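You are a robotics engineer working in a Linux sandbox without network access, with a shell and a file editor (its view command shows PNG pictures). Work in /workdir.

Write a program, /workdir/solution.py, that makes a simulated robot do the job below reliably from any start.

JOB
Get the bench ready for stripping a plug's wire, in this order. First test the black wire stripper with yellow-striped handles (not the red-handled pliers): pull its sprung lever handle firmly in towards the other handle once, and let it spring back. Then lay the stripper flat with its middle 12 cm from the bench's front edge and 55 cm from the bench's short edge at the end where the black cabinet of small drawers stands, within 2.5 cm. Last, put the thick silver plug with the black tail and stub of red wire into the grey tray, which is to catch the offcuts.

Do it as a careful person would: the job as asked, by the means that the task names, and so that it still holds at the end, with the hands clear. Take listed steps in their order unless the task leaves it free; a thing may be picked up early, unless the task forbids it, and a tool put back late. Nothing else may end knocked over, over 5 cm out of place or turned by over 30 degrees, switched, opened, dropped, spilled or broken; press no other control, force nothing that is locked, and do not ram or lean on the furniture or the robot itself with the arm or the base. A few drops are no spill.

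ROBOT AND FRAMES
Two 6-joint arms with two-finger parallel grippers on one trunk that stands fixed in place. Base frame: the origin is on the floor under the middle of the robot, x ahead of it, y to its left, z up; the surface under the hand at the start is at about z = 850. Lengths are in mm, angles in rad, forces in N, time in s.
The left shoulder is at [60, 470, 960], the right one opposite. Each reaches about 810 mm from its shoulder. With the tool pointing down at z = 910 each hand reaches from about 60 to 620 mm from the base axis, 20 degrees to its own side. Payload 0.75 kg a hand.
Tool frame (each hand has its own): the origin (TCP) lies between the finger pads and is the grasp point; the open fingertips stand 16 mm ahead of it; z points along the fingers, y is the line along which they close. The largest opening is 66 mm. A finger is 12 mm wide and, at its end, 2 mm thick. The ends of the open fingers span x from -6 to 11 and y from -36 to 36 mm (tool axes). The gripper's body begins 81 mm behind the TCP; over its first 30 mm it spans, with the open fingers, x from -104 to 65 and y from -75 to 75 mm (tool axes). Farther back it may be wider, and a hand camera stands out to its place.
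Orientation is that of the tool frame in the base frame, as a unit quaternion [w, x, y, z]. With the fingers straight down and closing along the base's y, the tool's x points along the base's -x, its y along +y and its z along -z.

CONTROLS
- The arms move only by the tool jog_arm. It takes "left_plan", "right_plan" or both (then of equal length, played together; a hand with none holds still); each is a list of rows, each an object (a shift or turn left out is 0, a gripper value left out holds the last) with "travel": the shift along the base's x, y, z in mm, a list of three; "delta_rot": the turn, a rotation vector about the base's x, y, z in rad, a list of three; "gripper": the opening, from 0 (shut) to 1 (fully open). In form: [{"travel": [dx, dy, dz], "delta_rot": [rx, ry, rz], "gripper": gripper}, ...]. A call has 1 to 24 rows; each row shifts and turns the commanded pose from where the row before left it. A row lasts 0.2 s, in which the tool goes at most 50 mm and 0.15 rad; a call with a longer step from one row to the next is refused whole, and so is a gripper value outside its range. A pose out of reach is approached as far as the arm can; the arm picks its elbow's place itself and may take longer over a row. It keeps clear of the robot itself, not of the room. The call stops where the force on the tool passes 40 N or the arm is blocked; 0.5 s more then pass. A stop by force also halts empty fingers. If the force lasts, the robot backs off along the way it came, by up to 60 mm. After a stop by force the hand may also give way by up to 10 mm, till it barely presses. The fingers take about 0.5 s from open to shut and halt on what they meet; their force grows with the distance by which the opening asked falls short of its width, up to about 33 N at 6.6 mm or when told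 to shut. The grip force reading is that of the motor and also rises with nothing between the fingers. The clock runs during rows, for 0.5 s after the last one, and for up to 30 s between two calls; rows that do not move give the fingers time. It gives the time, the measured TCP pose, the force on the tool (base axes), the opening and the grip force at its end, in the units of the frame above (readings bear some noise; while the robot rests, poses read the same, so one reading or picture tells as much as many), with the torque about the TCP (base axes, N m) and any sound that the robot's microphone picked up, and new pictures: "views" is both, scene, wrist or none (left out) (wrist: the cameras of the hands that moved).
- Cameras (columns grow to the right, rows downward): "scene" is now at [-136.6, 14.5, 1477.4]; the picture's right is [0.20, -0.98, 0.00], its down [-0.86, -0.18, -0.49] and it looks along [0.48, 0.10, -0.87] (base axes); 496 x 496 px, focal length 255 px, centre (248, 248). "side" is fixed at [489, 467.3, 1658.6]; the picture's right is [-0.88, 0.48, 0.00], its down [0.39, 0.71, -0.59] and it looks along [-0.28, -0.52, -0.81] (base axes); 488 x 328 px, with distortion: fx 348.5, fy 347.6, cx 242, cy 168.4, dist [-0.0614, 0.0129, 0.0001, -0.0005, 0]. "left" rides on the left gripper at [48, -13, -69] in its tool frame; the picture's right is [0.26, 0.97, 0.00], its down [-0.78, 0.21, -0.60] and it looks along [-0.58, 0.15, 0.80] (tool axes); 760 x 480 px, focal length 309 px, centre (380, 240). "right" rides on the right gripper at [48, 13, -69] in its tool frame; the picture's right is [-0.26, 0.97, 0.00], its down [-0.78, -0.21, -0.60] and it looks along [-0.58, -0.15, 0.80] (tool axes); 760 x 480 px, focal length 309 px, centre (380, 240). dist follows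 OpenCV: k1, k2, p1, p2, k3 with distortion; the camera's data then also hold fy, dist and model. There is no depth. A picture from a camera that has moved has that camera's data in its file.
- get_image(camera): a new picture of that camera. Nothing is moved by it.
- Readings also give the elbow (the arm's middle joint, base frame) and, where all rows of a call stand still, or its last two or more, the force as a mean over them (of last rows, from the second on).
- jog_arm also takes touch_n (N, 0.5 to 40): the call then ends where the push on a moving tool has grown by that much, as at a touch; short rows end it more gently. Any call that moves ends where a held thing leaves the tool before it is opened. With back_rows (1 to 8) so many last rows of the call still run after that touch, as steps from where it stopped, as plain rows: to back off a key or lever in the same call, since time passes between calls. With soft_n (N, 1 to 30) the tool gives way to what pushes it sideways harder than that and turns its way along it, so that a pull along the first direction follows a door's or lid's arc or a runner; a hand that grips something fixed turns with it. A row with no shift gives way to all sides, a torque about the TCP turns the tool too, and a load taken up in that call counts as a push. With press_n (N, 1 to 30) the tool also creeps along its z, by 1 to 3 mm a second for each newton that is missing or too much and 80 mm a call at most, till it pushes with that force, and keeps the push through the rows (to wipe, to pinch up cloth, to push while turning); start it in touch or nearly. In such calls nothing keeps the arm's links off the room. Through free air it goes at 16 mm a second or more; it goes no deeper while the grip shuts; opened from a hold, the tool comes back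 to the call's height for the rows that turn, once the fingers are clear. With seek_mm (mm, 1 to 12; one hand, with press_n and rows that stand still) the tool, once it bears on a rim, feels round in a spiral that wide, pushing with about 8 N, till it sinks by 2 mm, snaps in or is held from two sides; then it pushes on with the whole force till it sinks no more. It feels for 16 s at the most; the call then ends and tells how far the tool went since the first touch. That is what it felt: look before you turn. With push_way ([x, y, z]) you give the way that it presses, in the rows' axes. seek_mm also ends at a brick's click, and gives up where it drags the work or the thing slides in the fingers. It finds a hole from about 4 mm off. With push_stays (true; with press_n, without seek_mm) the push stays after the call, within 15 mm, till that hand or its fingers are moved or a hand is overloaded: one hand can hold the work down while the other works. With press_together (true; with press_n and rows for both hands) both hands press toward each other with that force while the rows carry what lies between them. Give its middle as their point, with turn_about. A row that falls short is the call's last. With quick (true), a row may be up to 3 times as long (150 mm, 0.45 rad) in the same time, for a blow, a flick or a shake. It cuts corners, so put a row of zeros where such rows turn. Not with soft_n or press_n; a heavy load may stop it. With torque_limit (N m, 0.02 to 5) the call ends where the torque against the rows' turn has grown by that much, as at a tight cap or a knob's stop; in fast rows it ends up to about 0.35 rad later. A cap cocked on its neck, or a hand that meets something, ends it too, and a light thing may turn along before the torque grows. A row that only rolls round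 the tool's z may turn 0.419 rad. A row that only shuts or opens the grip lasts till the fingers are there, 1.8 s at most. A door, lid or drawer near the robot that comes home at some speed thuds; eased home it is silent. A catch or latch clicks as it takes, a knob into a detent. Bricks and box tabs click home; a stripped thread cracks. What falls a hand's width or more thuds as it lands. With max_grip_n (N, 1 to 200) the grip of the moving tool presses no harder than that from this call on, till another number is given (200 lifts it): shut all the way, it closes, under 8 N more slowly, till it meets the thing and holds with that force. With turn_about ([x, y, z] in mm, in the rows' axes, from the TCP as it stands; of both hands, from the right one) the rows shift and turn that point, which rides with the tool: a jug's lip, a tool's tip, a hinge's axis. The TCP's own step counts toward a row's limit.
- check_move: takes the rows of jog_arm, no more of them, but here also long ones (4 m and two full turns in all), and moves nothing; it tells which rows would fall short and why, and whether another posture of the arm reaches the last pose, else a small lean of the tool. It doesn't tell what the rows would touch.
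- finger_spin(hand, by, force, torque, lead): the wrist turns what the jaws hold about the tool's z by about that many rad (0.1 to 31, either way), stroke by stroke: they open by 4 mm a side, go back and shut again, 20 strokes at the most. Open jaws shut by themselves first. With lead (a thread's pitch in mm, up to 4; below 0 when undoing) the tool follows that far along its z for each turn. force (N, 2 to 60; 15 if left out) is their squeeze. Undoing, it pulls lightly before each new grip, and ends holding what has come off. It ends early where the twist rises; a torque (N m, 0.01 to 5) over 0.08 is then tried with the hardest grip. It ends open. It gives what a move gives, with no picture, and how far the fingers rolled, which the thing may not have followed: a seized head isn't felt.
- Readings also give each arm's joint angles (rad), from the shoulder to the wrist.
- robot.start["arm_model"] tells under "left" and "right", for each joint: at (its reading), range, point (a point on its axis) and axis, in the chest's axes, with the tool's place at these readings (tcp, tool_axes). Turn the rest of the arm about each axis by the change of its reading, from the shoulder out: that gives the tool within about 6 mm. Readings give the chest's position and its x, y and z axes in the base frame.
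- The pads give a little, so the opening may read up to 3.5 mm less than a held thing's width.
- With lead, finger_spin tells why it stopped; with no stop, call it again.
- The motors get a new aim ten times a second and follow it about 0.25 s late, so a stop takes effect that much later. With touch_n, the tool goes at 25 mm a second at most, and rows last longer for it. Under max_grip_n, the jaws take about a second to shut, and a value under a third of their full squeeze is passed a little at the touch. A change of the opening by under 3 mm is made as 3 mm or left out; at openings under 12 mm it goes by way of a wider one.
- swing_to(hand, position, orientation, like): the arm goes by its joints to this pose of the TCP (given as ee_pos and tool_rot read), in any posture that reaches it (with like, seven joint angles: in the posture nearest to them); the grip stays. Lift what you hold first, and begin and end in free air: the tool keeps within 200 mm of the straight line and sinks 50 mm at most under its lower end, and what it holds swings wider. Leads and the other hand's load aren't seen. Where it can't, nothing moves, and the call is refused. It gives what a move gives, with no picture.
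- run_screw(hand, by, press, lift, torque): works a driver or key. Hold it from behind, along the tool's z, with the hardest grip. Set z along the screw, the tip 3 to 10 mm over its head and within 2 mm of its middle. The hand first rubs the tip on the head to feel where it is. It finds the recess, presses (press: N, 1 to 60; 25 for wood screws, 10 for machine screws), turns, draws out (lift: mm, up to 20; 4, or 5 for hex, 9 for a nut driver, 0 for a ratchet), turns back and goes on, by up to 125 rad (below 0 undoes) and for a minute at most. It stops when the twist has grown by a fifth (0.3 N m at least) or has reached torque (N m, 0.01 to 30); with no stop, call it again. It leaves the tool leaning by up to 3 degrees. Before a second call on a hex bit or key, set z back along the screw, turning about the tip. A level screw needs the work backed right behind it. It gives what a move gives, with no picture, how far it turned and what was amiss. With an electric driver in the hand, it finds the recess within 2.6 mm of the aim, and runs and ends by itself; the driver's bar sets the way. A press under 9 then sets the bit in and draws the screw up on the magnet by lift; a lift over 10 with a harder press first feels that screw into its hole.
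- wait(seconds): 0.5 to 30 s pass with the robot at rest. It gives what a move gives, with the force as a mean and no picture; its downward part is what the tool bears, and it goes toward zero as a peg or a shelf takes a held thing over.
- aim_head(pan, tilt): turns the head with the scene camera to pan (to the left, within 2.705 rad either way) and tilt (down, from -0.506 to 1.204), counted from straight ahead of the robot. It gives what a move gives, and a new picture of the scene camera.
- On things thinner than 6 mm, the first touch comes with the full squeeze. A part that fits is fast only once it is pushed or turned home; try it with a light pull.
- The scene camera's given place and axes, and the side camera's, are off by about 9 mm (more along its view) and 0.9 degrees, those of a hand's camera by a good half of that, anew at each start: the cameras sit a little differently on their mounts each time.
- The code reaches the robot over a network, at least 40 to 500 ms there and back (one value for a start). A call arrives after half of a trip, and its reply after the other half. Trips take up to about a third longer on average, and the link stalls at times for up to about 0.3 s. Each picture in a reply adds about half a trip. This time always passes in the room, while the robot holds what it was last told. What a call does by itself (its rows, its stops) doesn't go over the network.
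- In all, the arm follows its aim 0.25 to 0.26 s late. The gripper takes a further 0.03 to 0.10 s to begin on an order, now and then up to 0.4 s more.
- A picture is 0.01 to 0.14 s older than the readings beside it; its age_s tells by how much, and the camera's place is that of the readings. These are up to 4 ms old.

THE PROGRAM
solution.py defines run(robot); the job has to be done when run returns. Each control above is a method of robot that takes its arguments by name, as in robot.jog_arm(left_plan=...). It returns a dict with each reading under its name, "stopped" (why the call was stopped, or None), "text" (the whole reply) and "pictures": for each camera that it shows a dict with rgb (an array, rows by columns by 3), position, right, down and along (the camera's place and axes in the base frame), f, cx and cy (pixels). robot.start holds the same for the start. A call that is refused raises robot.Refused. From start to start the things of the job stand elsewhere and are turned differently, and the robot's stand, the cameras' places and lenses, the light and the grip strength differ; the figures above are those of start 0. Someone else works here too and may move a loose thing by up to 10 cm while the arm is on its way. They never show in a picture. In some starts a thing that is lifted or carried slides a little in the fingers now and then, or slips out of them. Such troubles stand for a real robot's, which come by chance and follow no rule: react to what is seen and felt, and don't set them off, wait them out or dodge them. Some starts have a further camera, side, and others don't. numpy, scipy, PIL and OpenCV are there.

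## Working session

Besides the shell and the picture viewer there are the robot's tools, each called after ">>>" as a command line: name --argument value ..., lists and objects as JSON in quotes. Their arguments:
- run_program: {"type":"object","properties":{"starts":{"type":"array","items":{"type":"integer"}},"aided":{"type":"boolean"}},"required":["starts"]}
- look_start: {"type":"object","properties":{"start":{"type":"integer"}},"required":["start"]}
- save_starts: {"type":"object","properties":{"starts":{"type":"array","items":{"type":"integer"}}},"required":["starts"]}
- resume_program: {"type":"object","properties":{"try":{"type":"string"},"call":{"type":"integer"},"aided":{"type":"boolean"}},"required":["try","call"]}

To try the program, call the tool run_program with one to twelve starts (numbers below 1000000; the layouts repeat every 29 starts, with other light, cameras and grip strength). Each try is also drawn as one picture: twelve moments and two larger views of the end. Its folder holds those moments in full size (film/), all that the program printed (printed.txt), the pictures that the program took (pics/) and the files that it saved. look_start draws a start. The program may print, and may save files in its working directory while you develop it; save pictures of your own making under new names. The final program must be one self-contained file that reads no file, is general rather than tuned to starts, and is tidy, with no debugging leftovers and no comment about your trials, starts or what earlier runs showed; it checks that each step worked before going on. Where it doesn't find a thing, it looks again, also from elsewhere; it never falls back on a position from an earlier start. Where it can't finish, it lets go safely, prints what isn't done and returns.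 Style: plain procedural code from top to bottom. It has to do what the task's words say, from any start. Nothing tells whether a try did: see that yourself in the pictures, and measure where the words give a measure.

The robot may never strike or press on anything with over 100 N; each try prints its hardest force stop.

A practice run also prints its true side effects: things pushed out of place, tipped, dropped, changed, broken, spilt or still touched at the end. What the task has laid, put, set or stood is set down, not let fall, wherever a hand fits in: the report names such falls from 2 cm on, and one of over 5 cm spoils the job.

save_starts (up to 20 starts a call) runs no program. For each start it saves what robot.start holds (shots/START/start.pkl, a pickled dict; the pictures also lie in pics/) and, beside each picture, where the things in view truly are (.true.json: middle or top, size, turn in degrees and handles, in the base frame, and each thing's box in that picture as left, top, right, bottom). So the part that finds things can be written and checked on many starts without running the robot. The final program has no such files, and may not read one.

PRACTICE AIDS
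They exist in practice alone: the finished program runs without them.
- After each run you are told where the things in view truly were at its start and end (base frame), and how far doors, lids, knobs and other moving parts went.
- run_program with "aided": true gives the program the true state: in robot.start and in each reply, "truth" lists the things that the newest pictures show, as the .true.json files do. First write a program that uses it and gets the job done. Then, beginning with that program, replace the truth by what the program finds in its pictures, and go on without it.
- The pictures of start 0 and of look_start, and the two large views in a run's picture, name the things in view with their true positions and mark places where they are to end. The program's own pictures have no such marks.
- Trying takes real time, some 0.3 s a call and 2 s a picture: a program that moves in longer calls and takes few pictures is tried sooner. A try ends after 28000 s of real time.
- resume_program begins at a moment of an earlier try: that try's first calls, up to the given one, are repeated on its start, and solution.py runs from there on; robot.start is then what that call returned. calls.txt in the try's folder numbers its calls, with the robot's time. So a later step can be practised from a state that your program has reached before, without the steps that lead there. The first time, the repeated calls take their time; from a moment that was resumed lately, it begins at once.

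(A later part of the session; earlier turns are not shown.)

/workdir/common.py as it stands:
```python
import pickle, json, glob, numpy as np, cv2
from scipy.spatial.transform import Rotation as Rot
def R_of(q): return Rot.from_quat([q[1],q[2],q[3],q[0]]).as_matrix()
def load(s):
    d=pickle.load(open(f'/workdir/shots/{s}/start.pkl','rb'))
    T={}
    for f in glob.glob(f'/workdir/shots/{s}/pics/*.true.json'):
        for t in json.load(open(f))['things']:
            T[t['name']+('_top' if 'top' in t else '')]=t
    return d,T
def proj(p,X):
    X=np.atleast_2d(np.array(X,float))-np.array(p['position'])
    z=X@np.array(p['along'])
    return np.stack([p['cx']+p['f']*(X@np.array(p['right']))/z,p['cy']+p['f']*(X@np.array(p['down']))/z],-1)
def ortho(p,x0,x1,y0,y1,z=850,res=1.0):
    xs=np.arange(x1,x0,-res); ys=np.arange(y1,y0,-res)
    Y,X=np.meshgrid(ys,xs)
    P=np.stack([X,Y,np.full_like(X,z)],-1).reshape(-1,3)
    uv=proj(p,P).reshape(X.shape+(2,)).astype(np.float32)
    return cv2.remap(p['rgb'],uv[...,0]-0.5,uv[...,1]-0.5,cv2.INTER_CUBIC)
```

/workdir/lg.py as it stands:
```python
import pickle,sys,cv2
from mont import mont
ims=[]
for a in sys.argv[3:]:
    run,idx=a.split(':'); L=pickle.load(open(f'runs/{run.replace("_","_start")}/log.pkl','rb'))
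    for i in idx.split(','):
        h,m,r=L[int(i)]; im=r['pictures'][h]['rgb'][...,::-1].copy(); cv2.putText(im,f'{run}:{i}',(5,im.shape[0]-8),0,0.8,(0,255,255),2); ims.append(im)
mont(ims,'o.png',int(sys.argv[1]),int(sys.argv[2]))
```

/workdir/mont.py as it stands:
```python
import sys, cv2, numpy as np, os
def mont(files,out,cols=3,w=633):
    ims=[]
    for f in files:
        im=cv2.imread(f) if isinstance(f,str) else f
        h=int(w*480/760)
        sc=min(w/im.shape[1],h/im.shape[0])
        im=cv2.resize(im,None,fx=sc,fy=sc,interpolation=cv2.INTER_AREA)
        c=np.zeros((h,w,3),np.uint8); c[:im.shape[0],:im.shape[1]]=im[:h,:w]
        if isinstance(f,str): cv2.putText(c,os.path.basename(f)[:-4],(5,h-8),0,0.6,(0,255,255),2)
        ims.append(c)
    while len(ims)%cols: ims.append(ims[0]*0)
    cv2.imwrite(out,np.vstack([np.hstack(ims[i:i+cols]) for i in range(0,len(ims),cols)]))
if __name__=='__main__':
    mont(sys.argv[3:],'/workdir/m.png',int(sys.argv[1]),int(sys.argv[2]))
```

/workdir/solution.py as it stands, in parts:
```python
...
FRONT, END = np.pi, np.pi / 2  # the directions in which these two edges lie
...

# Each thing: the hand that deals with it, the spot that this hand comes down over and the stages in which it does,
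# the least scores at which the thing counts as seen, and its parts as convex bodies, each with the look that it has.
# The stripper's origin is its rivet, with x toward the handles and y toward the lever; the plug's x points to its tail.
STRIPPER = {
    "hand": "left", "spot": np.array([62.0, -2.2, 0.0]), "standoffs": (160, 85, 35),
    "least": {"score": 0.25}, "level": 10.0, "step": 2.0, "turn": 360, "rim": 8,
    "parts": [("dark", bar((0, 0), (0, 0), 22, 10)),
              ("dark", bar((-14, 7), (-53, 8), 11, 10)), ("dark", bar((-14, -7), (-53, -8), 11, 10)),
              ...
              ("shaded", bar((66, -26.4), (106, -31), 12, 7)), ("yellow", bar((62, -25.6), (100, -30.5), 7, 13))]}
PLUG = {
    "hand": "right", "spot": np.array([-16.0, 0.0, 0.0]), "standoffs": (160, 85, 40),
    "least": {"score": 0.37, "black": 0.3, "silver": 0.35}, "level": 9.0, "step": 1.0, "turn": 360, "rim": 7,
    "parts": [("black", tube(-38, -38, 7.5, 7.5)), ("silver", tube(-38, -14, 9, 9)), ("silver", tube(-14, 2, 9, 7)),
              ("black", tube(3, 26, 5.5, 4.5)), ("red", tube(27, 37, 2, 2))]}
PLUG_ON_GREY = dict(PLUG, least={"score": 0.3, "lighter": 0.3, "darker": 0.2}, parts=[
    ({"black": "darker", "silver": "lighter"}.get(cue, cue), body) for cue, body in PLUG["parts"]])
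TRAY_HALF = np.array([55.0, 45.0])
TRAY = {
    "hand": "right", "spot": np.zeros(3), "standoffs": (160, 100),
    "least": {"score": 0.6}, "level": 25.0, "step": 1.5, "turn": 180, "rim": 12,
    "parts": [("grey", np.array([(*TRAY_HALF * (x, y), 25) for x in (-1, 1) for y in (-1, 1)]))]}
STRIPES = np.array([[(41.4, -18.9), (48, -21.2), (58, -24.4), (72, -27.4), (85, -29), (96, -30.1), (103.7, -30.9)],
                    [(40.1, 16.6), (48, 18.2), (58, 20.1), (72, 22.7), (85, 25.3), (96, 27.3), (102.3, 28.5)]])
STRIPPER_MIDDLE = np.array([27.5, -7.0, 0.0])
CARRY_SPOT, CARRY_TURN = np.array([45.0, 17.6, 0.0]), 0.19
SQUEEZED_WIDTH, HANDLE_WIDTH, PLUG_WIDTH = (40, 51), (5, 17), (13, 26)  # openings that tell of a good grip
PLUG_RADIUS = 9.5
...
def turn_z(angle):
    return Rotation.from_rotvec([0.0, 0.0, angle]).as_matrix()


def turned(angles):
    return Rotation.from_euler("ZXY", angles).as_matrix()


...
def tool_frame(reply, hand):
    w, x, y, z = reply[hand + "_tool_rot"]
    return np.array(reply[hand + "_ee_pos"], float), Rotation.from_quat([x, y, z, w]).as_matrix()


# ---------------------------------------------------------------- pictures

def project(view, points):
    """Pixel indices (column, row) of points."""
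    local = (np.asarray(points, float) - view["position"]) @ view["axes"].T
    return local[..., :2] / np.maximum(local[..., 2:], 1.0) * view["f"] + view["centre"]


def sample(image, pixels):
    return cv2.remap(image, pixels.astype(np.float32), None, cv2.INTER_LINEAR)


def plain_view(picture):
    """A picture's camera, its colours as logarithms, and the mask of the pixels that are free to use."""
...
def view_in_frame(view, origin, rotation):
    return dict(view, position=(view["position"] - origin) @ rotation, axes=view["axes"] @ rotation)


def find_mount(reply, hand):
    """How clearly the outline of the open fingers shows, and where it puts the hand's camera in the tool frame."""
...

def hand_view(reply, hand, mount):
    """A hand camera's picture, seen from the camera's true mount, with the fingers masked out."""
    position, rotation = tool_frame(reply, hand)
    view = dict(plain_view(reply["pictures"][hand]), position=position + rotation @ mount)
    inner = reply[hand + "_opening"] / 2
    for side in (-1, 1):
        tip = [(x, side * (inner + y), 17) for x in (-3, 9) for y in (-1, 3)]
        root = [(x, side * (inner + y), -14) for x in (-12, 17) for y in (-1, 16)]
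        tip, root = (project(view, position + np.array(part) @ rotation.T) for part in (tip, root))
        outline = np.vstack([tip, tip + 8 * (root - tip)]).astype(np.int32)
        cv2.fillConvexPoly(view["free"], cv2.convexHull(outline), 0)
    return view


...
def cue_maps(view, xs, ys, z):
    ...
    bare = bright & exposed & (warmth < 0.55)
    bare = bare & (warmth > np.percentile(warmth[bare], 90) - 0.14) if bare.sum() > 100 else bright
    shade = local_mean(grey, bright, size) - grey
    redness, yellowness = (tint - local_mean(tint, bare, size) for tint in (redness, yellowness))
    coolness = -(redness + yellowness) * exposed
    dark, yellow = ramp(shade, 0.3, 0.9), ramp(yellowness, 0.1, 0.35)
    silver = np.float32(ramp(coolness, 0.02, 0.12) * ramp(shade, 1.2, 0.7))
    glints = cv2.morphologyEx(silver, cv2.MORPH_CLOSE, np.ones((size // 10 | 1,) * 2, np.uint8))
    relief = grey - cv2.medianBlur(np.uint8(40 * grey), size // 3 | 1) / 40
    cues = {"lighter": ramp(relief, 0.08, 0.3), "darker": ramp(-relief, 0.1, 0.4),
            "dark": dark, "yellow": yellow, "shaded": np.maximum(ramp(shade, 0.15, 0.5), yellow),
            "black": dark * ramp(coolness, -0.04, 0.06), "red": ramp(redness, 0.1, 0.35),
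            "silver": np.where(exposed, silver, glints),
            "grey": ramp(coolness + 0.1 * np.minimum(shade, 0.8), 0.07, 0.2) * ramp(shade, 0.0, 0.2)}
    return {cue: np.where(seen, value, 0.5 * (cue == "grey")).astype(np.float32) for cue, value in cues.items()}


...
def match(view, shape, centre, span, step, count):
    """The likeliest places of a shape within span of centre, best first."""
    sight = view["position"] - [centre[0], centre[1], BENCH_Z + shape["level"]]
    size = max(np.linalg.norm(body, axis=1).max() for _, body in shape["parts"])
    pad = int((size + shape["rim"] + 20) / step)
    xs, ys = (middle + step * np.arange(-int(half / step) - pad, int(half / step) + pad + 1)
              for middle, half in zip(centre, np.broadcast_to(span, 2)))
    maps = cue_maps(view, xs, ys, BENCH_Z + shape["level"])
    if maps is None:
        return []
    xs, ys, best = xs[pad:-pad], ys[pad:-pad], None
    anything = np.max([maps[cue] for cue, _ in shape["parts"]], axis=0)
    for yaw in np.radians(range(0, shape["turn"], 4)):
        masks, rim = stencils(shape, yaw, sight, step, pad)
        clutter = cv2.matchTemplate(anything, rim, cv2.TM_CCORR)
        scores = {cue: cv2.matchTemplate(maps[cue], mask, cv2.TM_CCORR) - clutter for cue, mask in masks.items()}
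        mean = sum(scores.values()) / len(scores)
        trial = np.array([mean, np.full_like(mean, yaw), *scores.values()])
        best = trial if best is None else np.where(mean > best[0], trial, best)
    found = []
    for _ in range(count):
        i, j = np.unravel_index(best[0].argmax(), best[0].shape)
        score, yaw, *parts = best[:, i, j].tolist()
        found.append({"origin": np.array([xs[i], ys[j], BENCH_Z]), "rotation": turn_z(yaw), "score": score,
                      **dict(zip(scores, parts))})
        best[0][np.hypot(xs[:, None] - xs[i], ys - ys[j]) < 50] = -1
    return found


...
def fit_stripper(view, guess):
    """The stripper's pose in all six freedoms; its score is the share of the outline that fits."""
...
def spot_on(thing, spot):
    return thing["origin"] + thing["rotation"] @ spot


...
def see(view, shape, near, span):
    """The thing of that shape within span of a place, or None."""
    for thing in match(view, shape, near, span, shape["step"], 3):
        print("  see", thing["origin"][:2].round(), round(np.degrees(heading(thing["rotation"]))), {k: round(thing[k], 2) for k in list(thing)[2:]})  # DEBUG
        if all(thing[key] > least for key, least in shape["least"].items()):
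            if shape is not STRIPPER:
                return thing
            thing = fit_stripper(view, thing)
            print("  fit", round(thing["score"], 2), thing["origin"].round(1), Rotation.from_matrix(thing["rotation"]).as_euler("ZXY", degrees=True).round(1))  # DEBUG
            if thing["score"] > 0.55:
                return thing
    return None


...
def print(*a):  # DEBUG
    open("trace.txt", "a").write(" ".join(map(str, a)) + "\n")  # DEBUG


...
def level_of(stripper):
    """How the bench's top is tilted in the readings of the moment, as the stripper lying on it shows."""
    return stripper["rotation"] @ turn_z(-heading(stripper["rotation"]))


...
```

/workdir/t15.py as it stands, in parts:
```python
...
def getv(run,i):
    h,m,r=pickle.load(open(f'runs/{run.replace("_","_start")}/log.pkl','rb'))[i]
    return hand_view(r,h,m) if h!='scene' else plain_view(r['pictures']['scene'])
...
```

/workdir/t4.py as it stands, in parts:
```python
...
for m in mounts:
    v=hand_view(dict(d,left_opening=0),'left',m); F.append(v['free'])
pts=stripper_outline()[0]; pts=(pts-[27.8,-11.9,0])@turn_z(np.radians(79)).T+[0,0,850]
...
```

View /workdir/o.png

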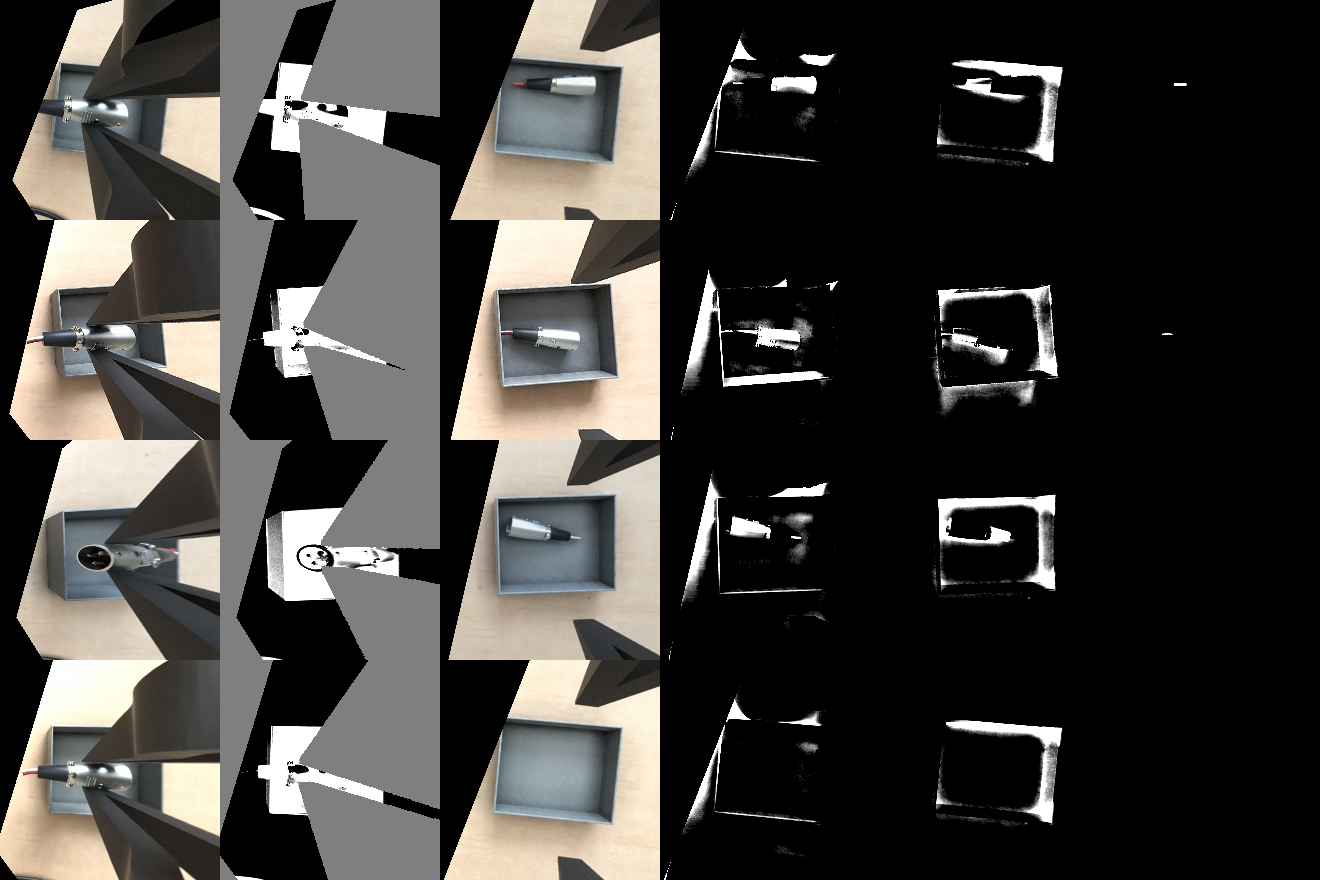

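```bash
cd /workdir && grep -v "see \[" runs/008_start11/trace.txt | cut -c1-200 | sed -n '1,75p'; python lg.py 3 620 008_11:2,3,4,5,6,7
```

```text
l t3 [ 310.3  448.  1072.6] [ 0. -1.  1.] err [0.2 1.6 2.6] w402 F15 Fz8 o66.0 g0  
r t5 [ 314.4 -444.8 1070.4] [-0.  0.  0.] err [4.3 1.8 0.4] w403 F13 Fz4 o66.0 g0  
  scene 0
  edge 3.1 295.0 0.6 332.0 0.77
  edge 1.6 569.0 0.66 569.0 0.66
  scene 1
  guess [322. 180.] 0.47
l t13 [ 336.   272.6 1027.8] [-100.   -1.   -1.] err [-4.5  3.4  1.8] w434 F14 Fz-5 o66.0 g0  
  look 2
  fit 0.94 [334.6 170.2 843.3] [76.5 -2.1 -3.1]
l t16 [356.3 240.9 952. ] [-103.    1.   -1.] err [ 2.  -2.7  4.3] w417 F6 Fz6 o66.0 g0  
  look 3
  fit 0.97 [328.2 166.4 844.2] [76.  -3.7 -2.9]
l t19 [346.1 230.5 899.1] [-104.   -0.    0.] err [0.  0.6 0.6] w399 F7 Fz6 o66.0 g0  
  look 4
l t23 [ 350.9  252.8 1005.4] [-104.   -2.    1.] err [ -1.1  -1.4 -18.1] w444 F9 Fz-9 o66.0 g0  
  look 5
  guess [538. 118.] 0.24
l t26 [ 543.1  281.3 1021.6] [-95.   5. -24.] err [-2.4  0.9 10. ] w544 F22 Fz-7 o66.0 g0  
  look 6
  fit 0.42 [490.4 188.  864.2] [ 8.2 -4.2  1.1]
  guess [488. 225.] 0.23
l t32 [ 493.   221.5 1025.7] [-12.   1.  -9.] err [ 0.6 -0.2  1.4] w540 F21 Fz-7 o66.0 g0  
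  look 7
l t37 [ 316.4  442.5 1071.5] [0. 0. 0.] err [ 6.3 -3.9  1.5] w404 F14 Fz5 o66.0 g0  
  scene 8
  guess [240. 178.] 0.51
l t44 [ 286.9  255.4 1027.3] [-124.   -1.   -1.] err [-5.8  3.7  1.3] w414 F13 Fz-5 o66.0 g0  
  look 9
  fit 0.94 [248.7 166.1 842.1] [55.4 -1.3 -3.6]
l t47 [295.7 226.2 953.2] [-125.    1.   -0.] err [ 2.2 -1.1  6.2] w389 F6 Fz6 o66.0 g0  
  look 10
  fit 0.83 [240.8 162.2 842.1] [54.3 -1.5 -3. ]
l t50 [281.9 214.  898.1] [-125.    0.    0.] err [ 0.9 -0.5  1.7] w364 F7 Fz6 o66.0 g0  
  look 11
  fit 0.81 [235.7 158.6 843.8] [54.  -4.4 -2.6]
l t54 [269.6 205.6 883.1] [-126.    3.    2.] err [-0.8  0.4 -4.6] w350 F8 Fz2 o66.0 g0  
l t54 [270.6 204.5 878.4] [-126.    5.    3.] err [ 0.2 -0.7  4.3] w345 F7 Fz6 o66.0 g0  
l t56 [269.9 205.  869.7] [-126.    5.    2.] err [-0.5 -0.2  0.3] w342 F7 Fz7 o66.0 g0  
l t56 [270.  205.4 867.3] [-126.    5.    3.] err [-0.4  0.2  3.3] w342 F18 Fz13 o66.0 g0  
l t57 [270.  205.4 867.3] [-126.    5.    3.] err [-0.4  0.2  3.3] w342 F25 Fz23 o66.0 g0  
l t58 [270.1 205.4 867.2] [-126.    5.    3.] err [-0.3  0.2  3.2] w342 F35 Fz32 o66.0 g0  
  look 12
  fit 0.78 [232.7 156.4 847.3] [53.4 -3.8 -2.3]
l t61 [270.1 205.1 867.3] [-126.    4.    2.] err  w342 F7 Fz1 o61.4 g0 stopped in row 1 (left hand): the force on the tool passed its limit at 49 N (the readings are from after the stop); the command
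l t63 [268.5 206.3 867. ] [-126.    4.    3.] err  w342 F5 Fz2 o66.0 g0  
l t64 [266.4 209.  908.6] [-126.    2.    3.] err [ -2.1   2.7 -11.4] w359 F10 Fz-10 o66.0 g0  
l t65 [268.5 205.7 920.1] [-126.    4.    3.] err [ 0.  -0.6  0.1] w363 F10 Fz-10 o66.0 g0  
l t67 [ 292.5  226.7 1021.4] [-125.    0.    0.] err [ 1.8 -4.3 -1.3] w426 F8 Fz-7 o66.0 g0  
  look 13
  fit 0.92 [250.2 161.1 842.3] [60.9 -1.2 -2.6]
l t70 [289.3 226.7 963.7] [-119.    2.   -1.] err [ 0.2  0.3 17.6] w385 F7 Fz6 o66.0 g0  
  look 14
l t73 [ 294.5  239.9 1005.6] [-119.   -2.    1.] err [ -1.8   0.4 -15.5] w416 F9 Fz-9 o66.0 g0  
  look 15
l t79 [ 312.8  443.6 1072.5] [-1.  2.  1.] err [ 2.7 -2.8  2.5] w406 F9 Fz-8 o66.0 g0  
  scene 16
  guess [238. 172.] 0.58
l t86 [ 275.1  258.9 1030.8] [-115.   -1.   -2.] err [-4.3  5.6  4.8] w405 F14 Fz-5 o66.0 g0  
  look 17
  fit 0.97 [251.1 163.3 843.3] [61.2 -2.8 -3.3]
l t90 [291.9 226.7 953.4] [-119.    0.   -0.] err [ 2.5 -2.2  5.4] w386 F6 Fz6 o66.0 g0  
  look 18
l t93 [ 293.8  240.8 1007.9] [-119.   -2.    1.] err [ -2.8  -1.3 -15.1] w417 F9 Fz-9 o66.0 g0  
  look 19
  guess [538. 115.] 0.24
l t97 [ 545.   282.2 1016. ] [-96.   6. -25.] err [-0.9  1.5  5.6] w541 F22 Fz-6 o66.0 g0  
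  look 20
  fit 0.36 [491.  185.2 857.3] [ 8.  -3.1 -2.2]
  guess [330. 295.] 0.23
l t104 [ 267.7  230.1 1024.1] [44.  2. -1.] err [ 4.7 -3.3 -1.9] w419 F16 Fz2 o66.0 g0  
  look 21
l t109 [ 308.9  447.7 1071.1] [ 0. -1.  2.] err [-1.2  1.3  1.1] w403 F9 Fz-9 o66.0 g0  
  scene 22
  guess [245. 175.] 0.54
```

View /workdir/o.png

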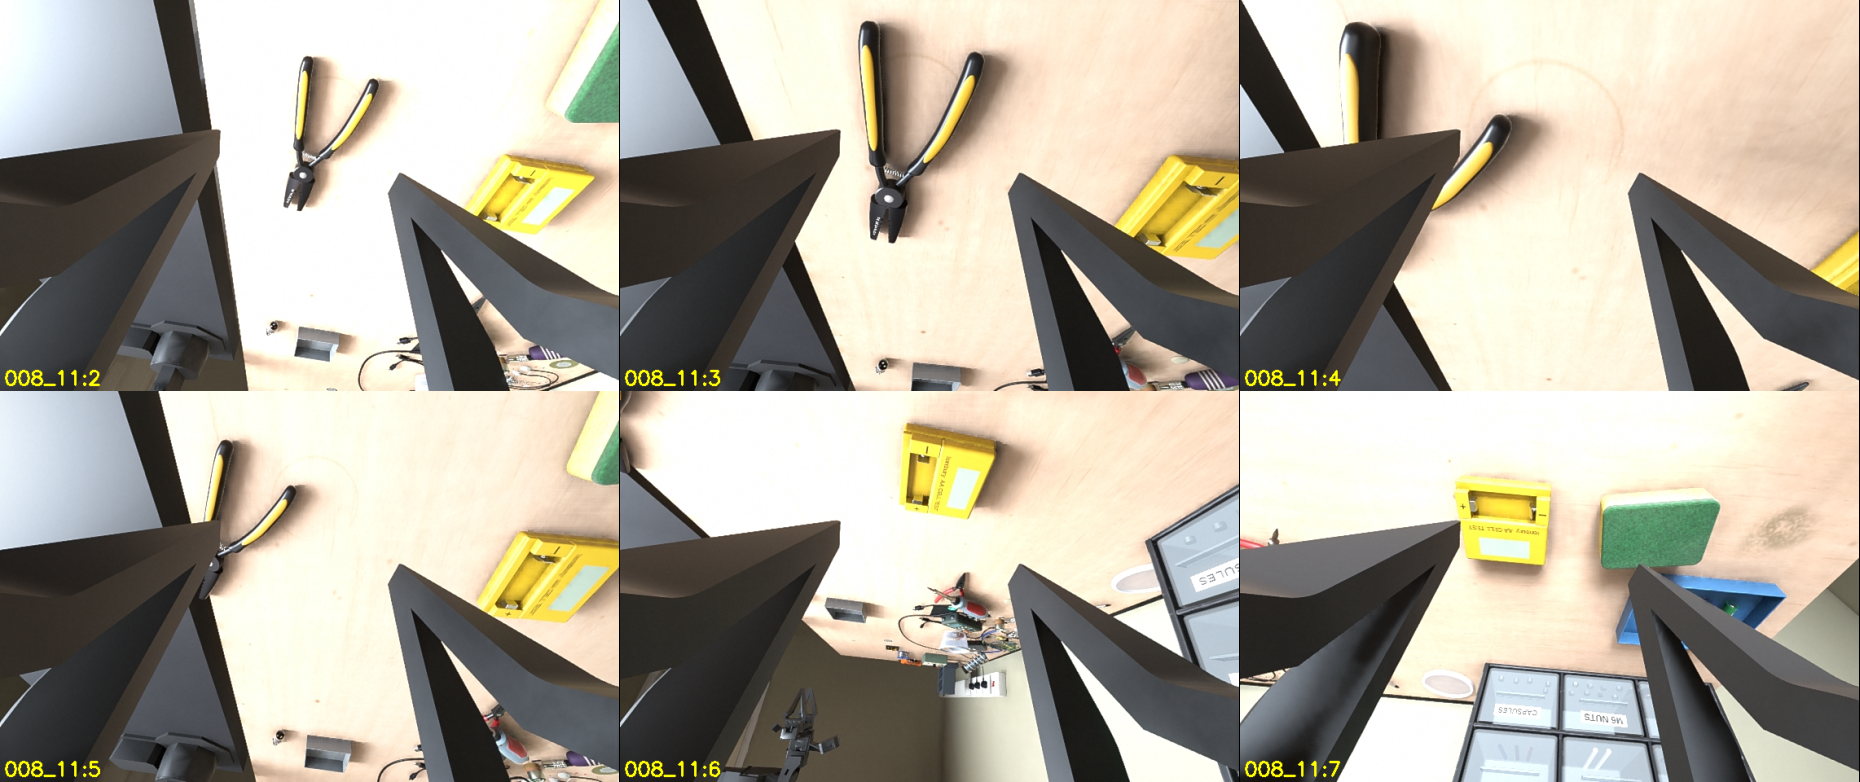

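```bash
cd /workdir && cat > t16.py <<'E'
import pickle,sys
from solution import *
from builtins import print
np.set_printoptions(suppress=True,linewidth=200)
for run in sys.argv[1:]:
    L=pickle.load(open(f'runs/{run.replace("_","_start")}/log.pkl','rb'))
    print(run)
    n=0
    for i,(h,m,r) in enumerate(L):
        if h=='left' and r['left_opening']>65 and n<9:
            n+=1
            c,mm=find_mount(r,h); nom=view_in_frame(plain_view(r['pictures'][h]),*tool_frame(r,h))['position']
            print('  ',i,round(c,2),(np.array(mm)-nom).round(1),'used',(m-nom).round(1),r['pictures'][h]['f'])
E
python t16.py 008_11 008_15 008_6
```

```text
008_11
   2 0.39 [-0.3  1.7  3.5] used [-0.2  1.7  3.1] 308.8
   3 0.63 [0.  1.5 3.2] used [0.  1.5 3.2] 308.8
   4 0.56 [0.  1.8 3.2] used [-0.   2.   3.2] 308.8
   5 0.36 [0.1 1.7 3.3] used [0.2 1.6 3.4] 308.8
   6 0.57 [-0.5  1.3  3.3] used [-0.6  1.4  3.6] 308.8
   7 0.38 [-1.3  0.3  3.5] used [-1.6  0.3  3.6] 308.8
   9 0.52 [0.9 1.  3. ] used [0.6 1.2 3. ] 308.8
   10 0.3 [1.4 0.2 0.8] used [0.3 1.5 3.4] 308.8
   11 0.43 [0.1 1.7 3.2] used [0.2 1.7 3.3] 308.8
008_15
   2 0.58 [ 6.7 -0.3 -5.9] used [ 6.7 -0.3 -5.9] 308.8
   3 0.64 [ 6.5 -0.5 -6. ] used [ 6.5 -0.5 -6. ] 308.8
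   4 0.61 [ 6.9 -0.3 -5.8] used [ 6.8 -0.4 -6.1] 308.8
   5 0.44 [ 6.6 -0.5 -5. ] used [ 6.8 -0.5 -5.9] 308.8
   6 0.66 [ 6.9 -0.5 -5.5] used [ 6.9 -0.5 -5.5] 308.8
   8 0.58 [ 6.9 -0.7 -6.5] used [ 6.5 -0.6 -5.6] 308.8
   9 0.58 [ 6.9 -0.7 -6.3] used [ 6.5 -0.7 -5.6] 308.8
   10 0.63 [ 6.9 -0.3 -6.2] used [ 6.6 -0.2 -5.7] 308.8
   11 0.52 [ 7.3 -0.5 -6.5] used [ 6.7 -0.5 -5.8] 308.8
008_6
   2 0.47 [-4.5 -6.   2.5] used [-4.5 -6.   2.5] 308.8
   3 0.45 [-4.5 -6.5  2.3] used [-4.4 -6.4  2.4] 308.8
   4 0.51 [-4.4 -6.   2.5] used [-4.4 -6.   2.5] 308.8
   5 0.34 [-4.3 -6.   3.2] used [-4.1 -6.   2.5] 308.8
   6 0.5 [-4.4 -6.3  1.9] used [-4.6 -6.2  2.4] 308.8
   8 0.51 [-4.5 -5.9  2.3] used [-4.5 -5.9  2.3] 308.8
   9 0.51 [-4.6 -6.   2.7] used [-4.7 -6.1  2.6] 308.8
   10 0.52 [-4.6 -5.8  2.5] used [-4.6 -5.8  2.5] 308.8
   11 0.5 [-4.4 -5.9  2.3] used [-4.3 -5.7  2.2] 308.8
```

```bash
cd /workdir && cp solution.py v3.py && cat > t17.py <<'E'
import pickle,sys,glob,re
from solution import *
from builtins import print
np.set_printoptions(suppress=True,linewidth=200)
def profile(view, point, direction, low, high, blur, clip):
    tone = view["light"].mean(2) + view["light"][..., 0] - view["light"][..., 2]
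    outs, alongs = np.arange(low - 20, high + 20, 1.0), np.arange(-200, 201, 4.0)
    grid = np.stack(np.meshgrid(outs, alongs, [0.0], indexing="ij"), -1)[:, :, 0]
    scores = np.zeros(len(outs) - 40)
    for angle in direction + np.radians(np.arange(-9, 9.1, 0.5)):
        pixels = project(view, point + grid @ turn_z(angle).T)
        values, seen = sample(tone, pixels), sample(view["free"], pixels) > 0.99
        if clip and seen.any(): values=np.maximum(values,np.percentile(values[seen],85)-clip)
        falls = []
        for gap in (blur, 15):
            both = np.roll(seen, gap, 0) & np.roll(seen, -gap, 0)
            fall = np.tanh(2 * (np.roll(values, gap, 0) - np.roll(values, -gap, 0))) * both
            falls.append(fall.sum(1) / (both.sum(1) + 8))
        scores = np.maximum(scores, gaussian_filter1d(np.minimum(falls[0], 1.5 * falls[1]), blur / 2)[20:-20])
    return outs[20:-20],scores
def peaks(o,s):
    s=s.copy(); R=[]
    for _ in range(2):
        i=s.argmax(); R.append((int(o[i]),round(float(s[i]),2))); s[max(0,i-18):i+18]=-1
    return R
if __name__=='__main__':
  for d in sorted(glob.glob('runs/00[78]*')):
    t=open(d+'/trace.txt').read().splitlines(); L=pickle.load(open(d+'/log.pkl','rb'))
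    print(d); n=0
    for k,l in enumerate(t):
        if l.startswith('  look'): idx=int(l.split()[1])
        if l.startswith('  fit'): nums=[float(x) for x in re.findall(r'-?\d+\.?\d*',l)]
        if l.startswith('  edge') and k>6:
            n+=1
            if n>4 and not (d.endswith('15') and n>12): continue
            h,m,r=L[idx]; v=hand_view(r,h,m); seen={'origin':np.array(nums[1:4]),'rotation':turned(np.radians(nums[4:7]))}
            v=view_in_frame(v,spot_on(seen,STRIPPER_MIDDLE),level_of(seen)); dirn=FRONT if l.split()[1]=='3.1' else END; c=float(l.split()[2])
            print('  ',idx,l.split()[1],*[peaks(*profile(v,np.zeros(3),dirn,c-90,c+90,3,cl)) for cl in (0,0.9,0.7)])
    v=plain_view(L[0][2]['pictures']['scene'])
    print('   scene',*[peaks(*profile(v,np.array([500.,0,850]),FRONT,50,450,5,cl)) for cl in (0,0.9,0.7)])
    print('   scene',*[peaks(*profile(v,np.array([450.,0,850]),END,350,900,7,cl)) for cl in (0,0.9,0.7)])
E
python t17.py
```

```text
runs/007_start12
   11 1.6 [(273, 0.69), (254, 0.18)] [(273, 0.69), (254, 0.18)] [(273, 0.69), (254, 0.18)]
   12 3.1 [(220, 0.59), (253, 0.52)] [(220, 0.57), (253, 0.32)] [(220, 0.55), (253, 0.2)]
   16 1.6 [(558, 0.71), (647, 0.34)] [(558, 0.71), (647, 0.34)] [(558, 0.7), (647, 0.29)]
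   17 3.1 [(113, 0.76), (170, 0.75)] [(113, 0.76), (131, 0.25)] [(113, 0.73), (131, 0.22)]
   scene [(236, 0.75), (323, 0.72)] [(235, 0.72), (253, 0.2)] [(235, 0.69), (253, 0.18)]
   scene [(568, 0.59), (644, 0.39)] [(568, 0.59), (644, 0.37)] [(567, 0.58), (644, 0.31)]
runs/007_start14
   7 1.6 [(358, 0.82), (339, 0.2)] [(358, 0.79), (339, 0.19)] [(357, 0.73), (338, 0.16)]
   8 3.1 [(207, 0.75), (225, 0.09)] [(207, 0.7), (121, 0.01)] [(207, 0.65), (121, 0.01)]
   12 1.6 [(548, 0.84), (635, 0.46)] [(548, 0.8), (529, 0.19)] [(548, 0.73), (529, 0.17)]
   13 3.1 [(116, 0.56), (134, 0.32)] [(116, 0.55), (136, 0.27)] [(116, 0.53), (136, 0.23)]
   scene [(341, 0.74), (303, 0.61)] [(303, 0.61), (339, 0.5)] [(303, 0.61), (339, 0.26)]
   scene [(650, 0.67), (668, 0.3)] [(649, 0.65), (667, 0.27)] [(648, 0.6), (666, 0.23)]
runs/007_start24
   7 1.6 [(340, 0.7), (358, 0.18)] [(340, 0.7), (358, 0.18)] [(340, 0.68), (321, 0.16)]
   8 3.1 [(42, 0.77), (109, 0.31)] [(42, 0.76), (-15, 0.21)] [(42, 0.74), (-15, 0.2)]
   12 1.6 [(548, 0.75), (635, 0.51)] [(548, 0.75), (635, 0.5)] [(548, 0.73), (634, 0.29)]
   13 3.1 [(117, 0.67), (176, 0.64)] [(117, 0.66), (176, 0.36)] [(116, 0.64), (176, 0.18)]
   scene [(238, 0.74), (324, 0.7)] [(237, 0.71), (323, 0.2)] [(237, 0.66), (208, 0.17)]
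   scene [(615, 0.64), (662, 0.31)] [(615, 0.64), (662, 0.29)] [(615, 0.66), (645, 0.23)]
runs/007_start8
   7 1.6 [(337, 0.74), (318, 0.17)] [(337, 0.74), (318, 0.17)] [(337, 0.72), (318, 0.17)]
   8 3.1 [(142, 0.75), (195, 0.2)] [(142, 0.72), (108, 0.02)] [(141, 0.67), (108, 0.02)]
   12 1.6 [(545, 0.77), (633, 0.49)] [(545, 0.76), (632, 0.45)] [(545, 0.72), (526, 0.18)]
   13 3.1 [(116, 0.75), (177, 0.59)] [(116, 0.73), (55, 0.01)] [(116, 0.68), (55, 0.01)]
   scene [(244, 0.8), (329, 0.73)] [(244, 0.77), (262, 0.19)] [(243, 0.74), (261, 0.18)]
   scene [(593, 0.66), (644, 0.26)] [(593, 0.65), (645, 0.25)] [(593, 0.64), (611, 0.17)]
runs/008_start11
   scene [(332, 0.77), (295, 0.6)] [(295, 0.6), (331, 0.43)] [(295, 0.59), (314, 0.32)]
   scene [(569, 0.63), (587, 0.3)] [(569, 0.63), (587, 0.28)] [(569, 0.62), (587, 0.24)]
runs/008_start15
   7 1.6 [(340, 0.81), (321, 0.15)] [(340, 0.8), (321, 0.14)] [(340, 0.76), (321, 0.14)]
   8 3.1 [(140, 0.74), (193, 0.32)] [(140, 0.72), (179, 0.07)] [(140, 0.68), (181, 0.04)]
   16 1.6 [(324, 0.79), (305, 0.14)] [(324, 0.79), (305, 0.13)] [(324, 0.75), (305, 0.13)]
   17 3.1 [(224, 0.75), (262, 0.36)] [(224, 0.71), (262, 0.15)] [(224, 0.68), (242, 0.12)]
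   41 1.6 [(542, 0.84), (631, 0.41)] [(542, 0.82), (523, 0.15)] [(542, 0.77), (560, 0.14)]
   42 3.1 [(179, 0.8), (125, 0.52)] [(179, 0.59), (125, 0.52)] [(125, 0.52), (179, 0.4)]
   46 1.6 [(551, 0.74), (638, 0.43)] [(550, 0.72), (531, 0.16)] [(550, 0.67), (568, 0.14)]
   47 3.1 [(133, 0.78), (69, 0.63)] [(69, 0.63), (133, 0.46)] [(69, 0.62), (-16, 0.28)]
   51 1.6 [(552, 0.84), (640, 0.42)] [(551, 0.81), (569, 0.16)] [(551, 0.76), (569, 0.14)]
   52 3.1 [(171, 0.8), (117, 0.51)] [(171, 0.6), (117, 0.51)] [(117, 0.51), (171, 0.41)]
   scene [(244, 0.75), (330, 0.68)] [(244, 0.74), (328, 0.23)] [(244, 0.7), (262, 0.18)]
   scene [(557, 0.77), (637, 0.31)] [(556, 0.75), (574, 0.23)] [(556, 0.72), (574, 0.23)]
runs/008_start21
   7 1.6 [(355, 0.71), (336, 0.15)] [(355, 0.71), (336, 0.15)] [(355, 0.69), (336, 0.15)]
   8 3.1 [(170, 0.72), (188, 0.06)] [(170, 0.69), (135, 0.01)] [(170, 0.66), (135, 0.01)]
   12 1.6 [(547, 0.76), (631, 0.47)] [(547, 0.76), (630, 0.37)] [(547, 0.71), (528, 0.17)]
   13 3.1 [(131, 0.61), (112, 0.17)] [(117, 0.5), (135, 0.35)] [(117, 0.49), (135, 0.29)]
   scene [(325, 0.78), (288, 0.67)] [(288, 0.66), (325, 0.41)] [(288, 0.64), (307, 0.3)]
   scene [(595, 0.73), (646, 0.26)] [(595, 0.72), (613, 0.23)] [(595, 0.7), (613, 0.22)]
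runs/008_start24
   7 1.6 [(342, 0.6), (323, 0.17)] [(342, 0.6), (323, 0.17)] [(342, 0.58), (323, 0.16)]
   8 3.1 [(41, 0.76), (109, 0.27)] [(41, 0.75), (-16, 0.23)] [(40, 0.73), (-16, 0.21)]
   12 1.6 [(548, 0.76), (635, 0.47)] [(548, 0.76), (635, 0.47)] [(547, 0.73), (634, 0.26)]
   13 3.1 [(117, 0.67), (171, 0.66)] [(117, 0.67), (170, 0.37)] [(116, 0.65), (170, 0.19)]
   scene [(238, 0.74), (324, 0.7)] [(238, 0.71), (324, 0.2)] [(237, 0.66), (208, 0.17)]
   scene [(615, 0.64), (662, 0.32)] [(615, 0.64), (663, 0.29)] [(615, 0.66), (646, 0.23)]
runs/008_start33
   7 1.6 [(366, 0.77), (347, 0.15)] [(365, 0.74), (346, 0.13)] [(365, 0.69), (346, 0.12)]
   8 3.1 [(177, 0.71), (195, 0.18)] [(177, 0.67), (195, 0.11)] [(176, 0.63), (194, 0.11)]
   12 1.6 [(546, 0.8), (609, 0.44)] [(546, 0.77), (527, 0.15)] [(546, 0.71), (527, 0.13)]
   13 3.1 [(131, 0.65), (111, 0.58)] [(111, 0.57), (131, 0.41)] [(111, 0.56), (132, 0.26)]
   scene [(322, 0.72), (285, 0.72)] [(285, 0.72), (303, 0.35)] [(285, 0.69), (303, 0.3)]
   scene [(582, 0.81), (403, 0.28)] [(582, 0.8), (600, 0.27)] [(581, 0.75), (599, 0.23)]
runs/008_start6
   7 1.6 [(336, 0.73), (317, 0.15)] [(336, 0.73), (317, 0.15)] [(335, 0.71), (316, 0.14)]
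   8 3.1 [(212, 0.76), (193, 0.15)] [(212, 0.7), (193, 0.14)] [(211, 0.65), (192, 0.1)]
   12 1.6 [(346, 0.73), (327, 0.14)] [(346, 0.73), (327, 0.14)] [(346, 0.72), (327, 0.14)]
   13 3.1 [(208, 0.75), (189, 0.32)] [(206, 0.69), (187, 0.23)] [(206, 0.65), (187, 0.21)]
   scene [(293, 0.71), (330, 0.65)] [(293, 0.68), (311, 0.3)] [(292, 0.62), (310, 0.25)]
   scene [(637, 0.57), (669, 0.29)] [(637, 0.56), (670, 0.28)] [(637, 0.56), (655, 0.19)]
```

```bash
cd /workdir && python - <<'E'
import json,glob
from common import load
d,T=load(11)
for k,t in T.items(): print(k,{a:b for a,b in t.items() if a not in('name','box')})
E
```

```text
wire stripper lever {'centre': [320.0, 199.0, 857.0], 'moves': 'turns', 'axis': [0.0, 0.0, -1.0], 'pivot': [324.0, 166.0, 857.0], 'now': -0.0, 'shut_open': [0.0, 11.0]}
wire stripper {'centre': [341.0, 191.0, 856.0], 'size': [163.0, 76.0, 14.0], 'yaw': -90.0, 'tilt': 0, 'foot_top_z': [849.0, 864.0]}
workbench front strip_top {'top': [360.0, -350.0, 850.0], 'size': [1700.0, 240.0], 'yaw': -90.0}
xlr plug {'centre': [294.0, -270.0, 858.0], 'size': [76.0, 19.0, 19.0], 'yaw': -102.0, 'tilt': 6, 'foot_top_z': [844.0, 872.0]}
grey scrap tray_top {'top': [400.0, -300.0, 851.0], 'size': [104.0, 84.0], 'yaw': -90.0}
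grey scrap tray {'centre': [400.0, -300.0, 862.0], 'size': [110.0, 90.0, 25.0], 'yaw': -90.0, 'tilt': 0, 'foot_top_z': [850.0, 875.0]}
usb plug {'centre': [579.0, -229.0, 854.0], 'size': [30.0, 16.0, 8.0], 'yaw': 52.0, 'tilt': 0, 'foot_top_z': [850.0, 858.0]}
mini usb plug {'centre': [605.0, -313.0, 854.0], 'size': [30.0, 10.0, 8.0], 'yaw': -16.0, 'tilt': 0, 'foot_top_z': [850.0, 858.0]}
small jack plug {'centre': [608.0, -384.0, 855.0], 'size': [10.0, 10.0, 48.0], 'yaw': -97.0, 'tilt': 90, 'foot_top_z': [850.0, 860.0]}
usb lead {'centre': [644.0, -190.0, 853.0], 'corners': [[696.0, -185.0, 858.0], [692.0, -181.0, 857.0], [593.0, -212.0, 854.0], [593.0, -212.0, 854.0]], 'top_z': 858.0}
sprung tester contact {'centre': [540.0, 205.0, 868.0], 'moves': 'slides', 'axis': [0.0, 1.0, 0.0], 'now': -0.0, 'shut_open': [0.0, 3.0]}
small clear bag {'centre': [647.0, -246.0, 850.0], 'corners': [[679.0, -294.0, 850.0], [676.0, -198.0, 850.0], [614.0, -199.0, 850.0], [617.0, -295.0, 850.0]], 'top_z': 850.0, 'own_corners': [[614.0, -199.0, 850.0], [617.0, -295.0, 850.0], [679.0, -294.0, 850.0], [676.0, -198.0, 850.0]], 'lies_open': 1.0}
pliers arm {'centre': [627.0, -112.0, 854.0], 'moves': 'turns', 'axis': [0.0, 0.0, -1.0], 'pivot': [643.0, -68.0, 854.0], 'now': -0.0, 'shut_open': [0.0, 30.0]}
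battery tester {'centre': [560.0, 180.0, 861.0], 'size': [84.0, 80.0, 22.0], 'yaw': -90.0, 'tilt': 0, 'foot_top_z': [850.0, 872.0]}
long-nose pliers {'centre': [651.0, -96.0, 854.0], 'size': [159.0, 33.0, 9.0], 'yaw': -90.0, 'tilt': 0, 'foot_top_z': [850.0, 859.0]}
soldering iron {'centre': [661.0, -115.0, 871.0], 'size': [224.0, 33.0, 29.0], 'yaw': 137.0, 'tilt': 9, 'foot_top_z': [846.0, 896.0]}
```

```bash
cd /workdir && python - <<'E'
s=open('solution.py').read()
def rep(a,b,n=1):
    global s
    assert s.count(a)==n,(s.count(a),a)
    s=s.replace(a,b)
rep('''# Each thing: the hand that deals with it, the spot that this hand comes down over and the stages in which it does,
# the least scores at which the thing counts as seen, and its parts as convex bodies, each with the look that it has.
# The stripper's origin is its rivet, with x toward the handles and y toward the lever; the plug's x points to its tail.
STRIPPER = {
    "hand": "left", "spot": np.array([62.0, -2.2, 0.0]), "standoffs": (160, 85, 35),
    "least": {"score": 0.25}, "level": 10.0, "step": 2.0, "turn": 360, "rim": 8,
''','''# Each thing has its parts as convex bodies, each with the look (cue) that it has, and
#   hand, spot, twist, pitch, standoffs: which hand comes down over which spot of it, how turned, and in what stages;
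#   level, step, turn: the height, the grain and the range of degrees in which it is looked for;
#   rim, foreign, least: a margin that has to be free of these cues, and the least scores at which it counts as seen.
# The stripper's origin is its rivet, with x toward the handles and y toward the lever; the plug's x points to its tail.
STRIPPER = {
    "hand": "left", "spot": np.array([62.0, -2.2, 0.0]), "twist": 0.0, "pitch": 0.0, "standoffs": (160, 85, 38),
    "level": 10.0, "step": 2.0, "turn": 360, "rim": 8, "foreign": ("dark", "yellow"), "least": {"score": 0.25},
''')
rep('''PLUG = {
    "hand": "right", "spot": np.array([-16.0, 0.0, 0.0]), "standoffs": (160, 85, 40),
    "least": {"score": 0.37, "black": 0.3, "silver": 0.35}, "level": 9.0, "step": 1.0, "turn": 360, "rim": 7,
''','''STRIPPER_HANDLE = dict(STRIPPER, spot=np.array([45.0, 17.6, 0.0]), twist=0.19, standoffs=(160, 85, 42))
PLUG = {
    "hand": "right", "spot": np.array([-16.0, 0.0, 0.0]), "twist": 0.0, "pitch": 0.0, "standoffs": (160, 85, 40),
    "level": 9.0, "step": 1.0, "turn": 360, "rim": 7, "foreign": ("black", "silver", "red"),
    "least": {"score": 0.37, "black": 0.3, "silver": 0.35},
''')
rep('''PLUG_ON_GREY = dict(PLUG, least={"score": 0.3, "lighter": 0.3, "darker": 0.2}, parts=[
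    ({"black": "darker", "silver": "lighter"}.get(cue, cue), body) for cue, body in PLUG["parts"]])
''','''PLUG_ON_GREY = dict(PLUG, foreign=("lighter",), least={"score": 0.4, "lighter": 0.45, "darker": 0.15}, parts=[
    ({"black": "darker", "silver": "lighter"}[cue], body) for cue, body in PLUG["parts"] if cue != "red"])
''')
rep('''    "hand": "right", "spot": np.zeros(3), "standoffs": (160, 100),
    "least": {"score": 0.6}, "level": 25.0, "step": 1.5, "turn": 180, "rim": 12,
    "parts": [("grey", np.array([(*TRAY_HALF * (x, y), 25) for x in (-1, 1) for y in (-1, 1)]))]}
''','''    "hand": "right", "spot": np.zeros(3), "twist": 0.0, "pitch": 0.0, "standoffs": (160, 100),
    "level": 25.0, "step": 1.5, "turn": 180, "rim": 12, "foreign": ("grey",), "least": {"score": 0.6},
    "parts": [("grey", np.array([(*TRAY_HALF * (x, y), z) for x in (-1, 1) for y in (-1, 1) for z in (4, 25)]))]}
''')
rep('''CARRY_SPOT, CARRY_TURN = np.array([45.0, 17.6, 0.0]), 0.19
''','')
rep('''    anything = np.max([maps[cue] for cue, _ in shape["parts"]], axis=0)
''','''    foreign = np.max([maps[cue] for cue in shape["foreign"]], axis=0)
''')
rep("cv2.matchTemplate(anything,","cv2.matchTemplate(foreign,")
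rep('''    relief = grey - cv2.medianBlur(np.uint8(40 * grey), size // 3 | 1) / 40
''','''    relief = grey - cv2.medianBlur(np.uint8(40 * np.where(seen, grey, grey + shade)), size // 3 | 1) / 40
''')
rep('''            if shape is not STRIPPER:
''','''            if shape["parts"] is not STRIPPER["parts"]:
''')
rep('''        values, seen = sample(tone, pixels), sample(view["free"], pixels) > 0.99
        falls = []
''','''        values, seen = sample(tone, pixels), sample(view["free"], pixels) > 0.99
        # All that is clearly darker than the bench counts alike, so that lines on the floor don't pass for its edge.
        values = np.maximum(values, np.percentile(values[seen], 85) - 0.62) if seen.any() else values
        falls = []
''')
rep('''        tip, root = (project(view, position + np.array(part) @ rotation.T) for part in (tip, root))
        outline = np.vstack([tip, tip + 8 * (root - tip)]).astype(np.int32)
        cv2.fillConvexPoly(view["free"], cv2.convexHull(outline), 0)
    return view
''','''        tip, root = (project(view, position + np.array(part) @ rotation.T) for part in (tip, root))
        mask_out(view, np.vstack([tip, tip + 8 * (root - tip)]))
    return view
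''')
rep('''def hand_view(reply''','''def mask_out(view, pixels):
    cv2.fillConvexPoly(view["free"], cv2.convexHull(pixels.astype(np.int32)), 0)


def hand_view(reply''')
open('solution.py','w').write(s)
E
cat > t18.py <<'E'
import pickle,sys,glob,re
from solution import *
from builtins import print
from multiprocessing import Pool
np.set_printoptions(suppress=True,linewidth=200)
def job(d):
    cv2.setNumThreads(1)
    t=open(d+'/trace.txt').read().splitlines(); L=pickle.load(open(d+'/log.pkl','rb')); out=[]
    for k,l in enumerate(t):
        if l.startswith('  look'): idx=int(l.split()[1])
        if l.startswith('  fit'):
            nums=[float(x) for x in re.findall(r'-?\d+\.?\d*',l)]
            if len(out)>14: break
            h,m,r=L[idx]; v=hand_view(r,h,m)
            f=match(v,STRIPPER,nums[1:3],30,2.0,1)[0]
            out.append((round(f['score'],2),round(float(fit_stripper(v,f)['score']),2)))
    return d,sorted(out)
if __name__=='__main__':
    for d,o in Pool(4).map(job,sorted(glob.glob('runs/00[78]*'))): print(d,o[:5],o[-1])
E
nproc; time python t18.py
```

```text
2
runs/007_start12 [(0.41, 0.67), (0.48, 0.67), (0.6, 0.72), (0.6, 0.78), (0.63, 0.94)] (0.77, 1.0)
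runs/007_start14 [(0.51, 0.89), (0.55, 1.0), (0.56, 1.0), (0.58, 1.0), (0.6, 1.0)] (0.66, 1.0)
runs/007_start24 [(0.64, 0.75), (0.7, 1.0), (0.7, 1.0), (0.72, 1.0), (0.72, 1.0)] (0.8, 1.0)
runs/007_start8 [(0.52, 0.92), (0.52, 1.0), (0.53, 1.0), (0.53, 1.0), (0.53, 1.0)] (0.61, 1.0)
runs/008_start11 [(0.27, 0.31), (0.27, 0.36), (0.27, 0.36), (0.28, 0.33), (0.41, 0.78)] (0.55, 0.94)
runs/008_start15 [(0.65, 0.78), (0.65, 0.89), (0.68, 1.0), (0.69, 0.97), (0.69, 1.0)] (0.77, 1.0)
runs/008_start21 [(0.46, 0.89), (0.49, 0.94), (0.49, 0.94), (0.5, 0.94), (0.51, 0.97)] (0.61, 1.0)
runs/008_start24 [(0.65, 0.78), (0.69, 0.97), (0.71, 1.0), (0.72, 0.92), (0.73, 1.0)] (0.83, 1.0)
runs/008_start33 [(0.55, 0.75), (0.6, 0.94), (0.63, 1.0), (0.63, 1.0), (0.65, 1.0)] (0.75, 1.0)
runs/008_start6 [(0.53, 0.61), (0.66, 0.72), (0.71, 0.92), (0.71, 0.94), (0.71, 0.97)] (0.78, 1.0)
real	0m41.242s
user	1m16.812s
sys	0m0.554s
```

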